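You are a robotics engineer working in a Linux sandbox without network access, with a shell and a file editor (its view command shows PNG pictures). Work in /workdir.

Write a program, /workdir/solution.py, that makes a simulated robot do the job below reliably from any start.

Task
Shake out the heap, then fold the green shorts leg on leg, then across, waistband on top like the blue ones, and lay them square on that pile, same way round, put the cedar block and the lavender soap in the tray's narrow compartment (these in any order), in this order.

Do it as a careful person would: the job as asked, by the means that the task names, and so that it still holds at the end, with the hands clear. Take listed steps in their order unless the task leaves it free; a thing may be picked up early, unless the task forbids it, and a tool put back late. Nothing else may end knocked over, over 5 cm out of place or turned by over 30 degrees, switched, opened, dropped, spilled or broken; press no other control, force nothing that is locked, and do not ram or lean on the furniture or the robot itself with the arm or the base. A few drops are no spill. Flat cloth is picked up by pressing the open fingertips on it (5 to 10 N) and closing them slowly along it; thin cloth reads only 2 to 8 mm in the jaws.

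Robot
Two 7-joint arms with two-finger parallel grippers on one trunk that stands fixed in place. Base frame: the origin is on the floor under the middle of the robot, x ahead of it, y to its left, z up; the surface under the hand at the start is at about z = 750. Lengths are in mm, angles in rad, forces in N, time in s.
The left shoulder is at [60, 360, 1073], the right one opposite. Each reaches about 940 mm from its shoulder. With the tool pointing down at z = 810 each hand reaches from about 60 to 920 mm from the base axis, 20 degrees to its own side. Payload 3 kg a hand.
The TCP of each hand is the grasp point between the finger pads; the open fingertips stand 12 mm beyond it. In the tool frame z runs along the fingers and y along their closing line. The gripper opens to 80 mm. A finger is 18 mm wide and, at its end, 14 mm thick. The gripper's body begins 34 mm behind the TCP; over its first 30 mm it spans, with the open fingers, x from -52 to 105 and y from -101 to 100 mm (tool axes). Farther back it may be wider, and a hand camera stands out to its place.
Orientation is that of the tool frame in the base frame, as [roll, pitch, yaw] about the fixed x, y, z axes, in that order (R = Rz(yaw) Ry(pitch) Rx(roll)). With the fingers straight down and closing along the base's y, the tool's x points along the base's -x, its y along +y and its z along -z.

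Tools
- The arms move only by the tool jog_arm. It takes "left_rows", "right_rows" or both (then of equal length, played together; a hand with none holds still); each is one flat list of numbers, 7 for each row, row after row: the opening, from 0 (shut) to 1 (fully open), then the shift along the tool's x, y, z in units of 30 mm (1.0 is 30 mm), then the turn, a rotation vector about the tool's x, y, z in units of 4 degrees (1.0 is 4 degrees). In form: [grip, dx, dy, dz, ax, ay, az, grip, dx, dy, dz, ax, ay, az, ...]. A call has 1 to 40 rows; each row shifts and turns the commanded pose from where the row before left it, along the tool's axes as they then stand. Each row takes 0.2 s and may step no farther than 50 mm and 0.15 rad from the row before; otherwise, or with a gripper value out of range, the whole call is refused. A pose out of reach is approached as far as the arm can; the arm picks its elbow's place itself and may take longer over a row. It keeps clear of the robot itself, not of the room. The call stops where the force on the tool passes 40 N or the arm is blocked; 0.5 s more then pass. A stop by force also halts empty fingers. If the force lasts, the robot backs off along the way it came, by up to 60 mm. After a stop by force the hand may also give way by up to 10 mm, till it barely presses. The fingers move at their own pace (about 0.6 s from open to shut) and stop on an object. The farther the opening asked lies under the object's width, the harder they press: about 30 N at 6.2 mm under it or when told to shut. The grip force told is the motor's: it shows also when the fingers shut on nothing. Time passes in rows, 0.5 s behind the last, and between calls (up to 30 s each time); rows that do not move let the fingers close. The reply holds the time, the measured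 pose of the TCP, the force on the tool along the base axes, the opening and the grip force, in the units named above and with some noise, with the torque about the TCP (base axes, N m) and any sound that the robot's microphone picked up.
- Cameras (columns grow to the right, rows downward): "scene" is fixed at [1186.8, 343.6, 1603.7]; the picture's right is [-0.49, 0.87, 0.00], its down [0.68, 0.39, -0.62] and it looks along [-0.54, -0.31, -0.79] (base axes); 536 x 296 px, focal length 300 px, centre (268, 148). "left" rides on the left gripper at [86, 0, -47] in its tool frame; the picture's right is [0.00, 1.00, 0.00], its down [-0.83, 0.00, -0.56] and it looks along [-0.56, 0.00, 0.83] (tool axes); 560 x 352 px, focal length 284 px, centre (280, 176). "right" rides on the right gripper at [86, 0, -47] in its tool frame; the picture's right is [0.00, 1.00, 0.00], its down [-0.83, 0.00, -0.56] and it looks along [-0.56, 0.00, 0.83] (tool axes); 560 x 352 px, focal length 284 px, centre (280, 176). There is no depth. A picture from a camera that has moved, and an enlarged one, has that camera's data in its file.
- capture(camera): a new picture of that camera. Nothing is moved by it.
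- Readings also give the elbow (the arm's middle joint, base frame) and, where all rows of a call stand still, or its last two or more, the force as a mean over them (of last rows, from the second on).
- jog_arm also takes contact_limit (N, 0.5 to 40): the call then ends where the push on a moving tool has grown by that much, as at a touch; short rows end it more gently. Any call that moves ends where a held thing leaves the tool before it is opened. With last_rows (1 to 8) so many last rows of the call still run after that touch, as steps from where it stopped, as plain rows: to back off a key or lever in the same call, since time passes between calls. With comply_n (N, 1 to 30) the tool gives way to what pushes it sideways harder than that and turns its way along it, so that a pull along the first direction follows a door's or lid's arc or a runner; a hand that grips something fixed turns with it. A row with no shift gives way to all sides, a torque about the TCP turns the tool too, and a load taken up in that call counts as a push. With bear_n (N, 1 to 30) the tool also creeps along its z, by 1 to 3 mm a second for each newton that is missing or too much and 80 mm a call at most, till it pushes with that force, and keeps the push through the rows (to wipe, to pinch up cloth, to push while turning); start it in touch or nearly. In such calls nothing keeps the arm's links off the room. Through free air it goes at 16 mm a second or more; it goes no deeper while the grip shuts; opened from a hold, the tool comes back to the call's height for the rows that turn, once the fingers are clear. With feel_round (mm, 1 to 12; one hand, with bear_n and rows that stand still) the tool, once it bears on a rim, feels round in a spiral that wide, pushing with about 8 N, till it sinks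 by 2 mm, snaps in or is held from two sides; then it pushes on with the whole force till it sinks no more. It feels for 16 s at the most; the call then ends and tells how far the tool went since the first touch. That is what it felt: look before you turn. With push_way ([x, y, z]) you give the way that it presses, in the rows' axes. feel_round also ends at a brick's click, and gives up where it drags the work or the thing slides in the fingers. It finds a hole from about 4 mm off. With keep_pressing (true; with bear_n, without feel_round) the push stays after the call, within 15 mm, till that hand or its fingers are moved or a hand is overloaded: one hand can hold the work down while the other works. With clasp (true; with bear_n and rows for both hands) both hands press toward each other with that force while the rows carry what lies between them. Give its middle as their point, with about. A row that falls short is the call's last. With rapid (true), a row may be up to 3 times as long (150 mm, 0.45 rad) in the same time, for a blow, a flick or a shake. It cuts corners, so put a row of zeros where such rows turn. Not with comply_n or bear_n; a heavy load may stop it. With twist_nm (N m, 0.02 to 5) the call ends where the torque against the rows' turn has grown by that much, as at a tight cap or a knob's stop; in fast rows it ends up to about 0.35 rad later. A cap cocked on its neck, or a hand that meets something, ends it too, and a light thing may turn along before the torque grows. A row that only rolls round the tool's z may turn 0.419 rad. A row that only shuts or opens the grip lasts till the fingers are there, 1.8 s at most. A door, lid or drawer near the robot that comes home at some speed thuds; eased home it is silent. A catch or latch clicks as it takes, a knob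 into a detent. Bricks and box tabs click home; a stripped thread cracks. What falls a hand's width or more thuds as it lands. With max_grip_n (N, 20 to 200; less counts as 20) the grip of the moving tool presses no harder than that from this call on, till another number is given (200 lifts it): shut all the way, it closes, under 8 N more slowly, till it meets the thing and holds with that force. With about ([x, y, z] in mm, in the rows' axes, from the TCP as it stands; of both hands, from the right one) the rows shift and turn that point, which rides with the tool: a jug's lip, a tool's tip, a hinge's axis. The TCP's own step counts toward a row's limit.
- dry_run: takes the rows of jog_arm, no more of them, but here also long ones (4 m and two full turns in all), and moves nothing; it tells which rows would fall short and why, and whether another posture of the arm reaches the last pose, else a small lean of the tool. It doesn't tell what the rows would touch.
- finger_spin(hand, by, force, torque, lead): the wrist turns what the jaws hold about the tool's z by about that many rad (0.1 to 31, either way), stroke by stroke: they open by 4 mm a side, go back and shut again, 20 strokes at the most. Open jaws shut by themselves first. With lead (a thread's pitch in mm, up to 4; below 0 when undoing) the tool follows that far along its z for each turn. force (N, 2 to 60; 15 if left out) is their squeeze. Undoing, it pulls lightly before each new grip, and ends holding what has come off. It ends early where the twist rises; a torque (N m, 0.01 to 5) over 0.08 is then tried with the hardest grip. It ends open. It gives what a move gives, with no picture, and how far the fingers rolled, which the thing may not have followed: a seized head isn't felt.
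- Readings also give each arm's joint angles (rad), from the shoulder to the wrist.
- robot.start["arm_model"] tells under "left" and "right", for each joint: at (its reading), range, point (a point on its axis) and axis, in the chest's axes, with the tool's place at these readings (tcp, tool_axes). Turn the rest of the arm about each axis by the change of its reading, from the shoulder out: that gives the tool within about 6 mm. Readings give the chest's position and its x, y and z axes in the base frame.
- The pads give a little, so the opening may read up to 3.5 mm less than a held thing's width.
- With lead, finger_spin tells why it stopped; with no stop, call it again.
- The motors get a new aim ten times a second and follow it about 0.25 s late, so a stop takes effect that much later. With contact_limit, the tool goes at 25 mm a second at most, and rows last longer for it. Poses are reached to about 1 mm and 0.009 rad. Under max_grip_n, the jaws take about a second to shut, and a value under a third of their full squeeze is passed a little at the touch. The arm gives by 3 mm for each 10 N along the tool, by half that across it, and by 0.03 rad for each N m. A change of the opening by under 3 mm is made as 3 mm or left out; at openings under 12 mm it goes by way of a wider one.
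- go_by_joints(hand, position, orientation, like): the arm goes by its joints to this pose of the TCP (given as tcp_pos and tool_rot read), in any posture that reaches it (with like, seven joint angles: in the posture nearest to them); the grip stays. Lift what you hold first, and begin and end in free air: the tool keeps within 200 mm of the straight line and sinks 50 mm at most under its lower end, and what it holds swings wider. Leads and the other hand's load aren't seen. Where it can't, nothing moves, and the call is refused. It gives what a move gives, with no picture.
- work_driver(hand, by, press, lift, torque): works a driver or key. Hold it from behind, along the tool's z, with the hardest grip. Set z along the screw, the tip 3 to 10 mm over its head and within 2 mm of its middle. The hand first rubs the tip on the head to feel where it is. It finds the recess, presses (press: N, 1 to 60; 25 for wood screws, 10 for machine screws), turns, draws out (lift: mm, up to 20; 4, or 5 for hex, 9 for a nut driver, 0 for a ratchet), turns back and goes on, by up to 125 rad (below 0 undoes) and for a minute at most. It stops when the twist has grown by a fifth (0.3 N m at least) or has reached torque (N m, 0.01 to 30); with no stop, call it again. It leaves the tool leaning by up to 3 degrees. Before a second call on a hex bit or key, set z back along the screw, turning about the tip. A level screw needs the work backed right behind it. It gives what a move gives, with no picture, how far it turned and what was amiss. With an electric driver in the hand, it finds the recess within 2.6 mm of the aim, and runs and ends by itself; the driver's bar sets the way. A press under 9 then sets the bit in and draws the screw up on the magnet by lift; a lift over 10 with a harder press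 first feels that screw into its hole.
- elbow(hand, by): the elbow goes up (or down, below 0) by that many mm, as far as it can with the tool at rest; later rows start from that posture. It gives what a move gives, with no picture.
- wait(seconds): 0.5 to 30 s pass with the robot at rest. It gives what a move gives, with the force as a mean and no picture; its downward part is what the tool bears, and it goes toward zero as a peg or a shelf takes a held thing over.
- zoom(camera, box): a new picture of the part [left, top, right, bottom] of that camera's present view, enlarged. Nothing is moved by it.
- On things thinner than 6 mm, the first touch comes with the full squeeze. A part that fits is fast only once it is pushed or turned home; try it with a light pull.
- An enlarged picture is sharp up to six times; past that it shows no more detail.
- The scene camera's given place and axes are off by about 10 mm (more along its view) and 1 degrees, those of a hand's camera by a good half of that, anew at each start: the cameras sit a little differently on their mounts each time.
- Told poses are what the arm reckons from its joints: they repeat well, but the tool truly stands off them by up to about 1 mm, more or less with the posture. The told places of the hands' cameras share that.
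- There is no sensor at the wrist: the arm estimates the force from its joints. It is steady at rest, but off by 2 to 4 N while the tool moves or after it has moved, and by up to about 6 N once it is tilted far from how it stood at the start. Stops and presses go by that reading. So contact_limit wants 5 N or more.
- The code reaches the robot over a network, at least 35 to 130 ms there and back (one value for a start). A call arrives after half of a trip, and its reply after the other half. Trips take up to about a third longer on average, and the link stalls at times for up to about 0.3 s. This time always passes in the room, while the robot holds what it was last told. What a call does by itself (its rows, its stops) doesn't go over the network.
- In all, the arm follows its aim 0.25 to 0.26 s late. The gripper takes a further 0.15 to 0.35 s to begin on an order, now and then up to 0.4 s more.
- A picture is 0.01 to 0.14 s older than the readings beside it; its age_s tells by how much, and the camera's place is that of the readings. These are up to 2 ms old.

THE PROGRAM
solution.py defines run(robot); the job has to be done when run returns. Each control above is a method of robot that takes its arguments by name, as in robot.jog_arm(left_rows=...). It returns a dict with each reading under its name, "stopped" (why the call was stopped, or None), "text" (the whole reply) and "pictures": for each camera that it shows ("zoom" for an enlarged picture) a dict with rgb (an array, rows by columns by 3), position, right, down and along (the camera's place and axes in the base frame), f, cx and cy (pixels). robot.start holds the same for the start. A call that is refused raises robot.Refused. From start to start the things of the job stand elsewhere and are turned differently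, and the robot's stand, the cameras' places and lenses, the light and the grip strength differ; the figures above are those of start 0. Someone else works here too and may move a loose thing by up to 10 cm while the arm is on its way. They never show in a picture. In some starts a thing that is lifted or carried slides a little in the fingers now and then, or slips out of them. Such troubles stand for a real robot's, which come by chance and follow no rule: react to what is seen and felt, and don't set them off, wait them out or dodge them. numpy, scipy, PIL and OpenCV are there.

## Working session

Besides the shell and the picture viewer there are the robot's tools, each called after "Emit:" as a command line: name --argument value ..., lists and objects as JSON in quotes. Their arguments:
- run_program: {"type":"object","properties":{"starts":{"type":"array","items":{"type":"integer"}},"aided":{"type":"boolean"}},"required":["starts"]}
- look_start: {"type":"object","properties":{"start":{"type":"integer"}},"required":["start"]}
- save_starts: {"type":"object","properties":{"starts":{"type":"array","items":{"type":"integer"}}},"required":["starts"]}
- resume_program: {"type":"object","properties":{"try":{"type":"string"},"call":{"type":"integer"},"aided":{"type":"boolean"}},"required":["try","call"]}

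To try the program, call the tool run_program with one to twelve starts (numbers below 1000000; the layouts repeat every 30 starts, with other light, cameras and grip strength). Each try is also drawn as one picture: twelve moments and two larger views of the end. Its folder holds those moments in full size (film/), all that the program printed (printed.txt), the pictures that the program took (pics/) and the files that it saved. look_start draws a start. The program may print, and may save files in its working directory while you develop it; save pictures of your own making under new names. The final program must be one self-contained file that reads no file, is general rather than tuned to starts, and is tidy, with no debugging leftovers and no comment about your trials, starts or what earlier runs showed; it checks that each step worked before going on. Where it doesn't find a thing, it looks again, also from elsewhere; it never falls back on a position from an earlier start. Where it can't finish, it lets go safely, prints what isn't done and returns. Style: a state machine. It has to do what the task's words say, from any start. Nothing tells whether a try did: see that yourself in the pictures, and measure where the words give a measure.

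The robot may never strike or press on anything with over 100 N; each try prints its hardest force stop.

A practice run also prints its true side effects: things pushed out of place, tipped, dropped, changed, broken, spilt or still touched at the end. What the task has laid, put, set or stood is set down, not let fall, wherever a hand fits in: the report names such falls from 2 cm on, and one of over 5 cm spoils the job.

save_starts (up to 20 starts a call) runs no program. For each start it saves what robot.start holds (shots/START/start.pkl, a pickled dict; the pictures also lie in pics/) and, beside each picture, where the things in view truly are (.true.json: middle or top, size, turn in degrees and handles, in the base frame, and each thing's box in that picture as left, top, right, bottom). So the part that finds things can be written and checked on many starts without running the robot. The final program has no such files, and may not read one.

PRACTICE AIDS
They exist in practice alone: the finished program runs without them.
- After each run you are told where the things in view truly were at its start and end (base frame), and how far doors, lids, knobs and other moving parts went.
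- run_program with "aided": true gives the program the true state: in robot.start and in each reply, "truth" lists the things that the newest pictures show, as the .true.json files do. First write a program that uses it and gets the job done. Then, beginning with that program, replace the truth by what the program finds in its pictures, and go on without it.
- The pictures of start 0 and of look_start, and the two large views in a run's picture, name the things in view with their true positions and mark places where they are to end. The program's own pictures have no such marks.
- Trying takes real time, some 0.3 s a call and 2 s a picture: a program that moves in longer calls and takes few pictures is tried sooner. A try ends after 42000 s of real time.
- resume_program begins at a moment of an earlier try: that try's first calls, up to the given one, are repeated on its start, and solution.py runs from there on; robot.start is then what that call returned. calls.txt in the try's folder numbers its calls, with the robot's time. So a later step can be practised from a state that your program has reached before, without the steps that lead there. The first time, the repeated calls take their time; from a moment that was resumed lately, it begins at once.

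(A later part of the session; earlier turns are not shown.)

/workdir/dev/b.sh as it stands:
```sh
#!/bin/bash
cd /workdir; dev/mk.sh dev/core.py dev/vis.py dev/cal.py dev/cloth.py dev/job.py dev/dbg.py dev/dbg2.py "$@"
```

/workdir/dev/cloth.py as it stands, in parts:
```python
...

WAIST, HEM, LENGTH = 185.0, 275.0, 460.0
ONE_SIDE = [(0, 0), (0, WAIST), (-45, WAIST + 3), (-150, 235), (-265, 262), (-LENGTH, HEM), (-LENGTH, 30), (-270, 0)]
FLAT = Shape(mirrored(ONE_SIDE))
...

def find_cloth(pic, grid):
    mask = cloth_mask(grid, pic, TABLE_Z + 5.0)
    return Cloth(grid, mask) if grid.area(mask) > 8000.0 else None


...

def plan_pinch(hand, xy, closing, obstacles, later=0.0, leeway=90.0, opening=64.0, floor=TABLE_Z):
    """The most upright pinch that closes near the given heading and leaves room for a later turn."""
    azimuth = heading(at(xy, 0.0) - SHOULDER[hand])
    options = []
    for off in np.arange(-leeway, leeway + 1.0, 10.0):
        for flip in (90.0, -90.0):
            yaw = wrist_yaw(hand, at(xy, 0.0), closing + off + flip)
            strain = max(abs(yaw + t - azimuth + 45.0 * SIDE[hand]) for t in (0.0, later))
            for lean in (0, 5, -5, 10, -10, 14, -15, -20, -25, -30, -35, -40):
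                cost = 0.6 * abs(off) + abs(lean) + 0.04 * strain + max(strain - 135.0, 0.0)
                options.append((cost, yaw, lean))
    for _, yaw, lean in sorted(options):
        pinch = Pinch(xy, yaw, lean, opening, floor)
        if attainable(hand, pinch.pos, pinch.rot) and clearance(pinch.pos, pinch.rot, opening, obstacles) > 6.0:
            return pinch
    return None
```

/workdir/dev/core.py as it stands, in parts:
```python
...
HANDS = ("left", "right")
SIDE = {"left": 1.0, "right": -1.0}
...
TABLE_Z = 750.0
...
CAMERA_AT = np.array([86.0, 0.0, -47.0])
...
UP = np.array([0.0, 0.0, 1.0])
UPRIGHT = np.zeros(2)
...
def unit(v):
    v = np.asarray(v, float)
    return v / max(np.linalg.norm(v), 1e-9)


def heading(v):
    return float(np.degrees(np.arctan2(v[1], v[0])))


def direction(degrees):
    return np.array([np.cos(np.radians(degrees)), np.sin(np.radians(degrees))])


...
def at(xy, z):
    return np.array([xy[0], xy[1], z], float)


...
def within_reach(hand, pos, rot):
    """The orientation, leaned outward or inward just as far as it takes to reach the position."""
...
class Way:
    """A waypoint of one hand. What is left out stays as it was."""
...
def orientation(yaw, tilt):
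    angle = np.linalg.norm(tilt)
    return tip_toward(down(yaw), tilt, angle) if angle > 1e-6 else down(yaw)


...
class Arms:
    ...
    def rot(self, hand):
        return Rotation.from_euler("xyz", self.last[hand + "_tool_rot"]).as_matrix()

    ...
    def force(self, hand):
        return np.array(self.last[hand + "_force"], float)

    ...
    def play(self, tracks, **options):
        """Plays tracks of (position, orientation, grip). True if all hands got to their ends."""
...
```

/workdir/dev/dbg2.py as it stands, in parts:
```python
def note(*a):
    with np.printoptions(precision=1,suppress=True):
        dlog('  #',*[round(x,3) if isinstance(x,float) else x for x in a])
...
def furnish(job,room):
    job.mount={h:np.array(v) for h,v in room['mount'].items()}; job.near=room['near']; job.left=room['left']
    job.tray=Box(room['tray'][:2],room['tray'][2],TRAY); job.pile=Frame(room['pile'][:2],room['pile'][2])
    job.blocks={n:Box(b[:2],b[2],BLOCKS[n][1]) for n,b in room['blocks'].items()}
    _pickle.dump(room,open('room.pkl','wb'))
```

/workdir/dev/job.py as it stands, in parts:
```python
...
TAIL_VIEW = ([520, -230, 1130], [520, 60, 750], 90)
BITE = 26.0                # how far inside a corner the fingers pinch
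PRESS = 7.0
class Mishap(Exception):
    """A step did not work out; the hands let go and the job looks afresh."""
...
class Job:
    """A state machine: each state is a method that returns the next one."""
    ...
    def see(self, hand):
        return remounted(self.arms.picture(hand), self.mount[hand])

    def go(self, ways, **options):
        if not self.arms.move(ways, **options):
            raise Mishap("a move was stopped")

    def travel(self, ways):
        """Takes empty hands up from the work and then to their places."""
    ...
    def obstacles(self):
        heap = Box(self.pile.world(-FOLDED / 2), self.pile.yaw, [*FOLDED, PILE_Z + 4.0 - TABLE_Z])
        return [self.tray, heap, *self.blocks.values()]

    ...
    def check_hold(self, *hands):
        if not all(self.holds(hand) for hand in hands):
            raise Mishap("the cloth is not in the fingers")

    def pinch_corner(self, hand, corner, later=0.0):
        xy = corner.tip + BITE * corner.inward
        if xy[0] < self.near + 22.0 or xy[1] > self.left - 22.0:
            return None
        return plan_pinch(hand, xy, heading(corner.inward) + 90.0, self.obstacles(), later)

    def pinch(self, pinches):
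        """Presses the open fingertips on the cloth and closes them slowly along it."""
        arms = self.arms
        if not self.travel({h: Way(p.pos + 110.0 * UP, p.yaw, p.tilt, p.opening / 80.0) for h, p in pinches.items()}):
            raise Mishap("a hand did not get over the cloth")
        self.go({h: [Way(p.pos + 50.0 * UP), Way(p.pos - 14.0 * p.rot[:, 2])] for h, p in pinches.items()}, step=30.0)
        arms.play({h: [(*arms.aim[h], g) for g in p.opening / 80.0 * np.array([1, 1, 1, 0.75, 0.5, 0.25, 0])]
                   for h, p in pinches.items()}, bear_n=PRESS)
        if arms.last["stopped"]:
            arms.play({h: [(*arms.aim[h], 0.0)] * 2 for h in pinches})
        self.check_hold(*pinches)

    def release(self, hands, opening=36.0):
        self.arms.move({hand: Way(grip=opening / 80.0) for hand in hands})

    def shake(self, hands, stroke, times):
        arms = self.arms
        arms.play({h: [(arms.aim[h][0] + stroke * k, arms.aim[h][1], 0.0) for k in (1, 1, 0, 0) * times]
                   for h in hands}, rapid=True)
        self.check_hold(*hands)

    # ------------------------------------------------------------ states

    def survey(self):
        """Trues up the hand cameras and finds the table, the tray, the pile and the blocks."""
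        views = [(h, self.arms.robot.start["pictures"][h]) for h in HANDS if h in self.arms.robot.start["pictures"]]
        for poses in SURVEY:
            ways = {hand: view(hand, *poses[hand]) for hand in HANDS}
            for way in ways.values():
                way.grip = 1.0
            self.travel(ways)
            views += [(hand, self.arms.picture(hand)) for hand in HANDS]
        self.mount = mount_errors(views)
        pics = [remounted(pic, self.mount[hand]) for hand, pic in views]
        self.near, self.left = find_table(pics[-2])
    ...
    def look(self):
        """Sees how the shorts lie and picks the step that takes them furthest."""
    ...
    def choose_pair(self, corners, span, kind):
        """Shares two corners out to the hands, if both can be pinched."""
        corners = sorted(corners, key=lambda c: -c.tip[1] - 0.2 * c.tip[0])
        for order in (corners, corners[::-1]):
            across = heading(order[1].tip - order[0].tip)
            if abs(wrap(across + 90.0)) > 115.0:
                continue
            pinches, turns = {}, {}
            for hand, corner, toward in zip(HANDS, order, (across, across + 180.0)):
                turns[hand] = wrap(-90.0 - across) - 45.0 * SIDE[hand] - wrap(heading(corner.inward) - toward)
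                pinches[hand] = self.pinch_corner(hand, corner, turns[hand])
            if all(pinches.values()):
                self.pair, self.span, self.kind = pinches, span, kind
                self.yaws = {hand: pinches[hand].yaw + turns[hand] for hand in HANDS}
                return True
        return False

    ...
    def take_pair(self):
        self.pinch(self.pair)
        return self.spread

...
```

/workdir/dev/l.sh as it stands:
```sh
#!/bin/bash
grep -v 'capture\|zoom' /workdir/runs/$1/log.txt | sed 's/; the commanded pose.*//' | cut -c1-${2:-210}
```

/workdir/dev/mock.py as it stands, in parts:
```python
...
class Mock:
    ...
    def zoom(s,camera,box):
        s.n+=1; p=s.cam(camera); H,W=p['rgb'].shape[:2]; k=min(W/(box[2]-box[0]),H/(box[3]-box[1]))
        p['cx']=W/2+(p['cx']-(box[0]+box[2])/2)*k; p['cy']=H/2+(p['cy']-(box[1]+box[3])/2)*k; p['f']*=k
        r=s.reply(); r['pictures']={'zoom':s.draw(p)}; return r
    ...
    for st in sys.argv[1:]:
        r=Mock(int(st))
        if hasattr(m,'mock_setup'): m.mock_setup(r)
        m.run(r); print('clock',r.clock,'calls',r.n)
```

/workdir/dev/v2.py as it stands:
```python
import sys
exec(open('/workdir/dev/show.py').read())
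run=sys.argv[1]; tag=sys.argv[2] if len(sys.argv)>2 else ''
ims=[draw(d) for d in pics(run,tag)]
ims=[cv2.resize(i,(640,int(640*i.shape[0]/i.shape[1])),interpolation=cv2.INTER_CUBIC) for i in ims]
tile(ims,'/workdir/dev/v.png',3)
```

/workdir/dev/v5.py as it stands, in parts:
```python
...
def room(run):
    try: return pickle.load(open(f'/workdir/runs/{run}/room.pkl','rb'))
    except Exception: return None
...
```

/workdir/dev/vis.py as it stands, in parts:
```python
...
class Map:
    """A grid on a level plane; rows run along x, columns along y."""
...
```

View /workdir/dev/v.png

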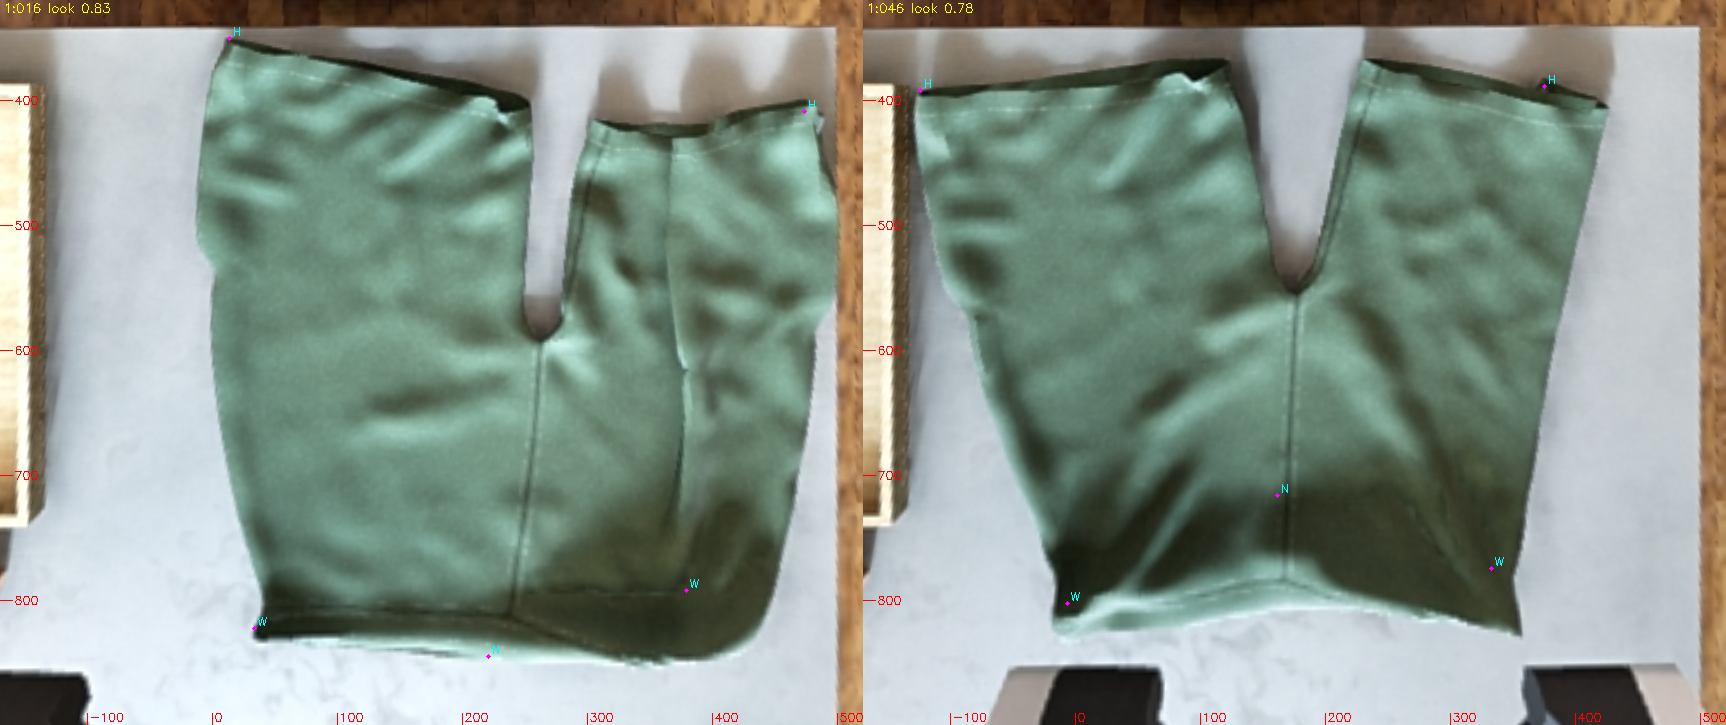

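View /workdir/runs/009_start1/film.png

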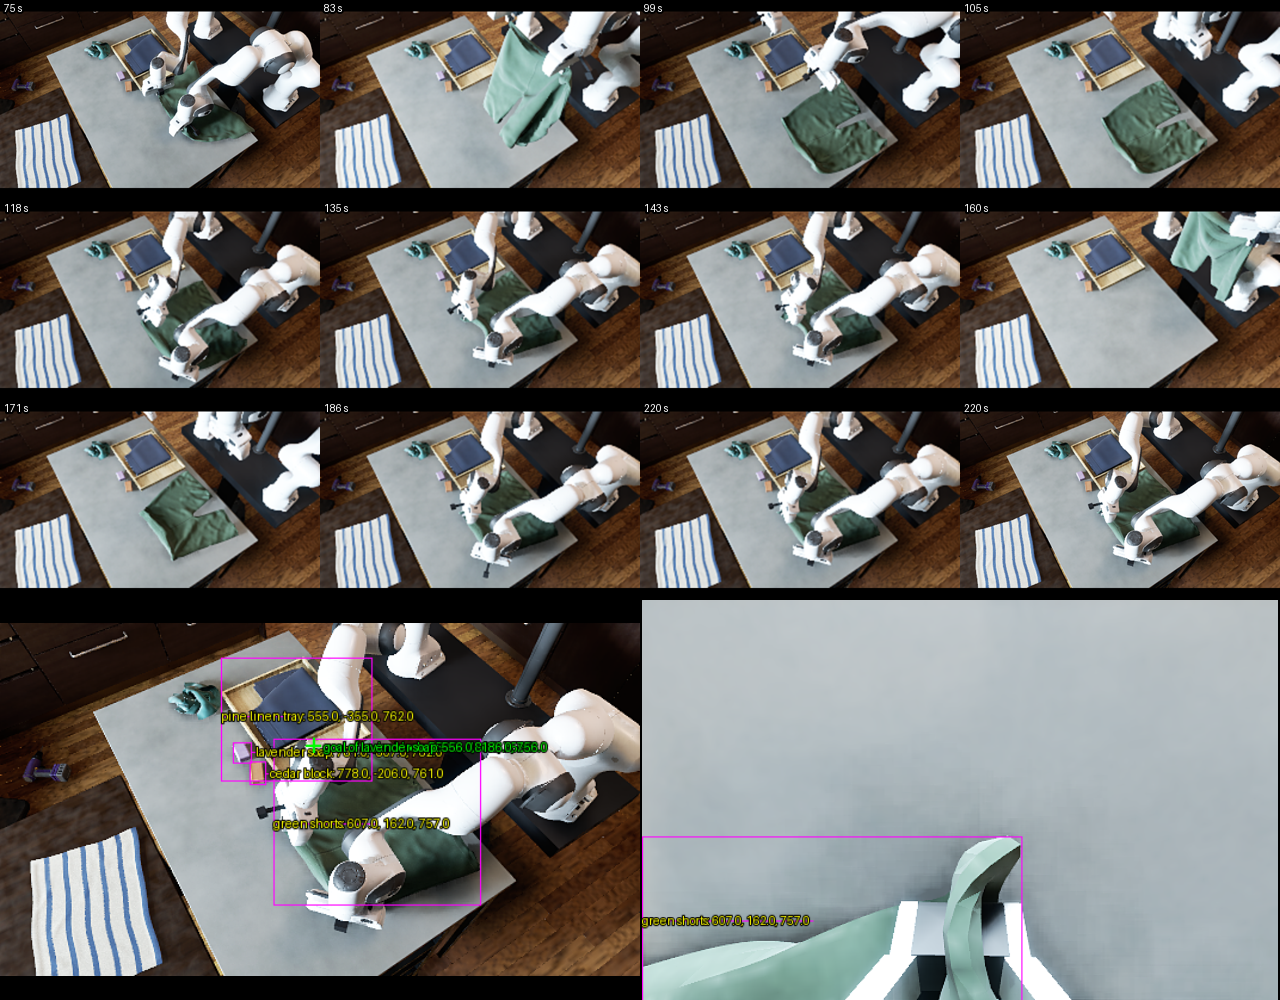

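```bash
cd /workdir; grep -n ROOM runs/009_start1/log.txt; sed -n 80,87p runs/009_start1/calls.txt; python3 - <<'E'
s=open('dev/job.py').read()
a=s.index('    def pinch_corner('); b=s.index('    def release(')
s=s[:a]+'''    def pinch_corner(self, hand, corner, later=0.0):
        xy = corner.tip + BITE * corner.inward
        if xy[0] < self.near + 22.0 or xy[1] > self.left - 22.0:
            return None
        pinch = plan_pinch(hand, xy, heading(corner.inward) + 90.0, self.obstacles(), later)
        if pinch:
            pinch.corner, pinch.later = corner, later
        return pinch

    def aim(self, pinches):
        """Looks at each corner from straight above, where its height doesn't shift it."""
        ways = {}
        for hand, pinch in pinches.items():
            tilt = -20.0 * direction(pinch.yaw)
            pos = at(pinch.corner.tip, TABLE_Z + 240.0) - orientation(pinch.yaw, tilt) @ CAMERA_AT
            ways[hand] = Way(pos, pinch.yaw, tilt, pinch.opening / 80.0)
        self.travel(ways)
        better = {}
        for hand, pinch in pinches.items():
            x, y = pinch.corner.tip
            cloth = find_cloth(self.see(hand), Map(x - 130, x + 130, y - 130, y + 130, 1.5), 1500.0)
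            corner = cloth and cloth.corner(-pinch.corner.inward, pinch.corner.tip, 60.0)
            if corner is None or np.linalg.norm(corner.tip - pinch.corner.tip) > 62.0:
                raise Mishap("the corner is no longer there")
            note("aim", hand, pinch.corner.tip, corner.tip, corner.inward)
            corner.inward = unit(corner.inward + pinch.corner.inward)
            better[hand] = self.pinch_corner(hand, corner, pinch.later) or pinch
        return better

    def pinch(self, pinches):
        """Presses the open fingertips on the cloth and closes them slowly along it."""
        arms = self.arms
        if not self.travel({h: Way(p.pos + 100.0 * UP, p.yaw, p.tilt, p.opening / 80.0) for h, p in pinches.items()}):
            raise Mishap("a hand did not get over the cloth")
        self.go({h: [Way(p.pos + 40.0 * UP), Way(p.pos - 12.0 * p.rot[:, 2])] for h, p in pinches.items()}, step=30.0)
        arms.play({h: [(*arms.aim[h], g) for g in p.opening / 80.0 * np.array([1, 1, 1, 0.75, 0.5, 0.25, 0])]
                   for h, p in pinches.items()}, bear_n=PRESS)
        if arms.last["stopped"]:
            arms.play({h: [(*arms.aim[h], 0.0)] * 2 for h in pinches})
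        self.check_hold(*pinches)

'''+s[b:]
s=s.replace("BITE = 26.0 ","BITE = 30.0 ")
s=s.replace("""        self.pinch(self.pair)
""","""        pinches = self.aim(self.pair)
        self.yaws = {hand: pinch.yaw + pinch.later for hand, pinch in pinches.items()}
        self.pinch(pinches)
""").replace("""                self.yaws = {hand: pinches[hand].yaw + turns[hand] for hand in HANDS}
""","")
open('dev/job.py','w').write(s)
s=open('dev/cloth.py').read()
s=s.replace("def find_cloth(pic, grid):","def find_cloth(pic, grid, least=8000.0):").replace("> 8000.0 else","> least else").replace("opening=64.0","opening=76.0")
s=s.replace("WAIST, HEM, LENGTH = 185.0, 275.0, 460.0","WAIST, HEM, LENGTH = 195.0, 277.0, 462.0").replace("[(0, 0), (0, WAIST), (-45, WAIST + 3), (-150, 235), (-265, 262), (-LENGTH, HEM), (-LENGTH, 30), (-270, 0)]","[(0, 0), (0, WAIST), (-40, WAIST + 2), (-130, 236), (-260, 266), (-LENGTH, HEM), (-442, 33), (-265, 14),\n            (-250, 0)]")
open('dev/cloth.py','w').write(s)
import pickle
print(pickle.load(open('runs/009_start1/room.pkl','rb')),file=open('dev/room1.txt','w'))
E
cat > dev/e7.py <<E

ROOM=$(cat dev/room1.txt)
def snap(job,tag):
    job.arms.tag=tag; job.arms.zoom('scene',[230,20,500,240])
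def run(robot):
    job=Job(robot); furnish(job,ROOM); A=job.arms; A.tag='look'
    assert job.look()==job.take_pair
    A.tag='aim'; job.take_pair()
    mid=185; half=160
    def both(*points):
        return {h: [Way([job.near + x, mid + half * SIDE[h], TABLE_Z + z], job.yaws[h], UPRIGHT) for x, z in points] for h in HANDS}
    A.tag='lift'; w=both((190,590)); job.go({h: [Way(A.aim[h][0] + 90.0 * UP)] + w[h] for h in HANDS}, step=60.0, hold=3)
    snap(job,'hold320')
    for half in (166,172,178,184,190):
        A.tag='w%d'%(2*half); job.go(both((190,590)),hold=3); job.check_hold(*HANDS)
        t=(A.force('right')[1]-A.force('left')[1])/2; note('tension',t)
        if t>2.8: break
    snap(job,'taut')
    job.shake(HANDS,np.array([-100.,0,0]),2); job.go(both((-60,580)),step=35,hold=3); snap(job,'xshake')
    job.go(both((-55.0, 170.0), (80.0, 60.0), (440.0, 55.0), (468.0, 26.0))); snap(job,'drag')
    job.go(both((190,560)),step=60); A.tag='yshake'; job.shake(HANDS,np.array([0,90.,0]),2); job.go(both((27,514)),step=35,hold=5); snap(job,'yshake')
    L=450; pts=[(490,L+59,5),(612,L+54,12),(735,L+48,20),(706,L+13,25),(718,L-106,25)]
    a=np.array(pts[-1]); b=np.array([400,30,25]); pts+=[tuple(a+(b-a)*(i+1)/7) for i in range(7)]
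    tr={h:[] for h in HANDS}
    for x,z,lean in pts:
        for h in HANDS:
            p=np.array([x,mid+half*SIDE[h],TABLE_Z+z]); tr[h].append((p,within_reach(h,p,orientation(job.yaws[h],np.array([lean,0.]))),0.))
    for h in HANDS: A.wish[h]=(job.yaws[h],np.array([25.,0.]))
    A.tag='fling'; A.play(tr,rapid=True); job.check_hold(*HANDS); snap(job,'fling')
    job.go(both((60,520),(-60,520)),step=60,hold=3); snap(job,'hang')
    job.go(both((-55.0, 170.0), (80.0, 60.0), (440.0, 55.0), (468.0, 26.0)))
    job.release(HANDS); A.tag='look'; job.look()
E
dev/b.sh dev/e7.py
cat >> dev/mock.py <<'E'
E
python3 - <<'E'
import re
s=open('/workdir/dev/mock.py').read()
if 'MOCKPIC' not in s:
    s=s.replace("        r=Mock(int(st))\n","        r=Mock(int(st))\n        if os.environ.get('MOCKPIC'):\n            P=pickle.load(open('/workdir/runs/'+os.environ['MOCKPIC']+'.pkl','rb'))['pic']; r.render=lambda s:P\n")
open('/workdir/dev/mock.py','w').write(s)
E
MOCKPIC=009_start1/p046 python3 dev/mock.py 1; grep '#' /tmp/mock/log.txt
```

```text
15:ROOM {'mount': {'left': [-4.222, 6.077, 3.256, 0.151, -0.128, -0.633], 'right': [-0.873, 3.627, -2.099, -0.472, -0.211, -0.958]}, 'near': 340.0, 'left': 504.0, 'tray': [556.2, -355.8, 0.0], 'pile': [689.4, -244.0, -0.67], 'blocks': {'cedar block': [777.4, -203.8, 69.0]}}
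80 194.8 s jog_arm
81 201.5 s jog_arm
82 202.8 s jog_arm
83 206.7 s jog_arm
84 206.8 s capture
85 209.8 s jog_arm
86 211.9 s jog_arm
87 219.7 s jog_arm
clock 53.6 calls 33
  # flat 15.172 [818.9 166.4] 1.106 192276.0
  # straddled 36.07 [729.7 151.7] -0.027
  # aim left [823.5 350.7] [818.6 357.8] [-0.7 -0.7]
  # aim right [823.1 -13.5] [816.3  -9.6] [-0.7  0.7]
  # tension 0.0
  # tension 0.0
  # tension 0.0
  # tension 0.0
  # tension 0.0
  # flat 15.173 [818.8 165.5] 1.017 192260.0
  # straddled 36.09 [729.9 151.3] -0.209
```

Emit:
resume_program --try "009_start1" --call 84 --aided true

```text
start 1: the program ran to its end; ended at 269 s after 29 calls; force stops 0; side effects: none; picture: runs/010_start1/film.png
truly, at the start (base frame, mm): green shorts middle [576.0, 117.0, 781.0], its own corners (two of the hem, then the upper outer ends) [[530.0, 158.0, 751.0], [550.0, 50.0, 751.0], [561.0, 39.0, 783.0], [470.0, 115.0, 752.0]], the middle of its top edge [610.0, 37.0, 807.0], 22% lying open; cedar block middle [778.0, -206.0, 761.0], turned -113.0 degrees; tray's narrow compartment top [556.0, -186.0, 756.0], turned -90.0 degrees; lavender soap middle [781.0, -307.0, 762.0], turned -97.0 degrees; folded blue shorts middle [555.0, -400.0, 780.0], turned -90.0 degrees; pine linen tray middle [555.0, -355.0, 762.0], turned -90.0 degrees; folded blue shorts middle [539.0, -412.0, 764.0], turned -91.0 degrees
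truly, at the end (base frame, mm): green shorts middle [644.0, 185.0, 759.0], its own corners (two of the hem, then the upper outer ends) [[439.0, 336.0, 761.0], [403.0, -73.0, 766.0], [822.0, 3.0, 751.0], [794.0, 342.0, 770.0]], the middle of its top edge [761.0, 179.0, 755.0], 72% lying open; cedar block middle [778.0, -206.0, 761.0], turned -113.0 degrees; tray's narrow compartment top [556.0, -186.0, 756.0], turned -90.0 degrees; lavender soap middle [781.0, -307.0, 762.0], turned -97.0 degrees; folded blue shorts middle [555.0, -400.0, 780.0], turned -90.0 degrees; folded blue shorts middle [539.0, -412.0, 764.0], turned -91.0 degrees; pine linen tray middle [555.0, -355.0, 762.0], turned -90.0 degrees
```

```bash
cd /workdir; dev/l.sh 010_start1; python3 dev/v2.py 010_start1
```

```text
[1 208.3s 2477r] look L(453 190 1264) g36.5 f(-0 0 0) R(532 -340 1127) g36.5 f(-1 -0 -0) | 389 373 761 / 392 -118 766 / 805 -8 752 / 773 332 757 / 718 161 752 0.78 796.0 
  # flat 15.117 [819.1 165. ] 0.959 192372.0
  # straddled 36.138 [730.5 152.3] 0.095
[3 211.1s 2482r] aim L(775 306 918) g76.4 f(-0 1 2) R(764 11 919) g76.4 f(0 -0 2) | 389 373 761 / 392 -118 766 / 805 -8 752 / 773 332 757 / 718 161 752 0.78 796.0 
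  # aim left [823.5 350.7] [791.  343.7] [-0.8 -0.6]
  # aim right [824.6 -13.2] [816.1  -5.2] [-0.7  0.7]
[6 214.2s 2487r] aim L(768 324 861) g76.4 f(0 -0 2) R(789 16 866) g76.4 f(0 0 -2) | 389 373 761 / 392 -118 766 / 805 -8 752 / 773 332 757 / 718 161 752 0.78 796.0 
[7 215.6s 2501r] aim L(768 324 774) g76.4 f(-0 -0 1) R(784 19 777) g76.4 f(-0 -2 1) | 389 373 761 / 392 -118 766 / 805 -8 752 / 770 335 756 / 718 161 752 0.78 786.0 
[8 224.6s 2746r] aim L(768 321 766) g7.2 f(2 -5 7) R(790 18 768) g6.8 f(-2 2 7) | 404 380 761 / 397 -121 766 / 805 3 751 / 763 317 765 / 718 162 752 0.74 791.0 
[9 228.1s 2849r] lift L(531 340 1336) g7.2 f(-2 -10 -0) R(530 31 1336) g4.9 f(1 10 -3) | 526 354 971 / 563 -36 943 / 535 15 1307 / 526 336 1334 / 507 184 1268 0.12 1360.0 
[11 229.6s 2893r] w332 L(531 343 1336) g7.6 f(-1 -18 -1) R(529 28 1336) g4.9 f(3 18 -1) | 513 338 970 / 506 -35 938 / 534 11 1307 / 526 339 1334 / 504 183 1272 0.15 1360.0 
  # tension 17.9
[13 232.3s 2965r] taut L(532 343 1335) g7.6 f(-0 -19 -1) R(530 28 1335) g4.9 f(2 18 -0) | 717 349 1039 / 717 -15 999 / 536 11 1306 / 527 339 1334 / 513 184 1270 0.33 1359.0 
[14 235.1s 3048r] taut L(281 344 1328) g8.0 f(0 -18 -0) R(280 27 1327) g4.9 f(0 17 -1) | 267 334 961 / 247 -44 930 / 286 9 1297 / 275 341 1326 / 253 184 1267 0.14 1351.0 
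[16 241.3s 3217r] xshake L(806 346 774) g8.0 f(-1 -13 2) R(806 23 774) g4.9 f(-3 15 -2) | 432 336 761 / 400 -79 766 / 816 9 751 / 801 342 771 / 747 184 752 0.7 797.0 
[18 244.1s 3290r] drag L(533 345 1305) g7.6 f(-1 -12 -1) R(531 25 1306) g4.9 f(-1 12 -2) | 464 340 939 / 456 -38 910 / 535 7 1276 / 527 341 1302 / 502 183 1243 0.19 1327.0 
[19 246.0s 3332r] yshake L(532 432 1305) g8.4 f(-1 -21 -1) R(528 105 1302) g4.9 f(1 22 -2) | 518 427 936 / 523 52 903 / 532 88 1273 / 527 428 1302 / 501 267 1247 0.12 1327.0 right hand out of reach, approached 
[20 249.1s 3397r] yshake L(367 353 1263) g8.0 f(-0 -23 -0) R(367 18 1267) g4.9 f(-0 23 -2) | 343 346 893 / 326 -37 868 / 372 0 1237 / 358 345 1258 / 333 179 1215 0.13 1283.0 
[22 252.6s 3438r] fling L(403 360 781) g8.0 f(1 -25 3) R(404 14 786) g4.9 f(-1 24 0) | 719 383 765 / 762 -49 764 / 421 -4 761 / 390 349 775 / 391 175 759 0.66 801.0 
[24 256.1s 3472r] fling L(280 355 1269) g7.2 f(0 -12 -0) R(282 15 1272) g4.9 f(2 12 -1) | 360 341 913 / 320 -31 875 / 288 -4 1241 / 267 344 1261 / 249 177 1222 0.14 1288.0 
[26 262.1s 3532r] hang L(810 359 779) g7.2 f(-2 -20 2) R(810 12 782) g4.9 f(0 19 1) | 438 336 761 / 403 -73 766 / 825 -1 754 / 797 348 771 / 762 178 757 0.7 799.0 
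[27 264.8s 3556r] hang L(810 353 778) g35.7 f(0 0 1) R(808 17 781) g35.7 f(-1 -2 1) | 439 336 761 / 403 -73 766 / 822 3 751 / 793 342 770 / 761 179 755 0.72 799.0 
[28 268.9s 3564r] look L(456 200 1262) g35.7 f(-1 0 1) R(536 -351 1134) g35.7 f(-1 -0 1) | 439 336 761 / 403 -73 766 / 822 3 751 / 794 342 770 / 761 179 755 0.72 798.0 
  # flat 21.205 [848.4 178.5] -2.216 177580.0
  # straddled 34.851 [785.4 140.4] -11.296
```

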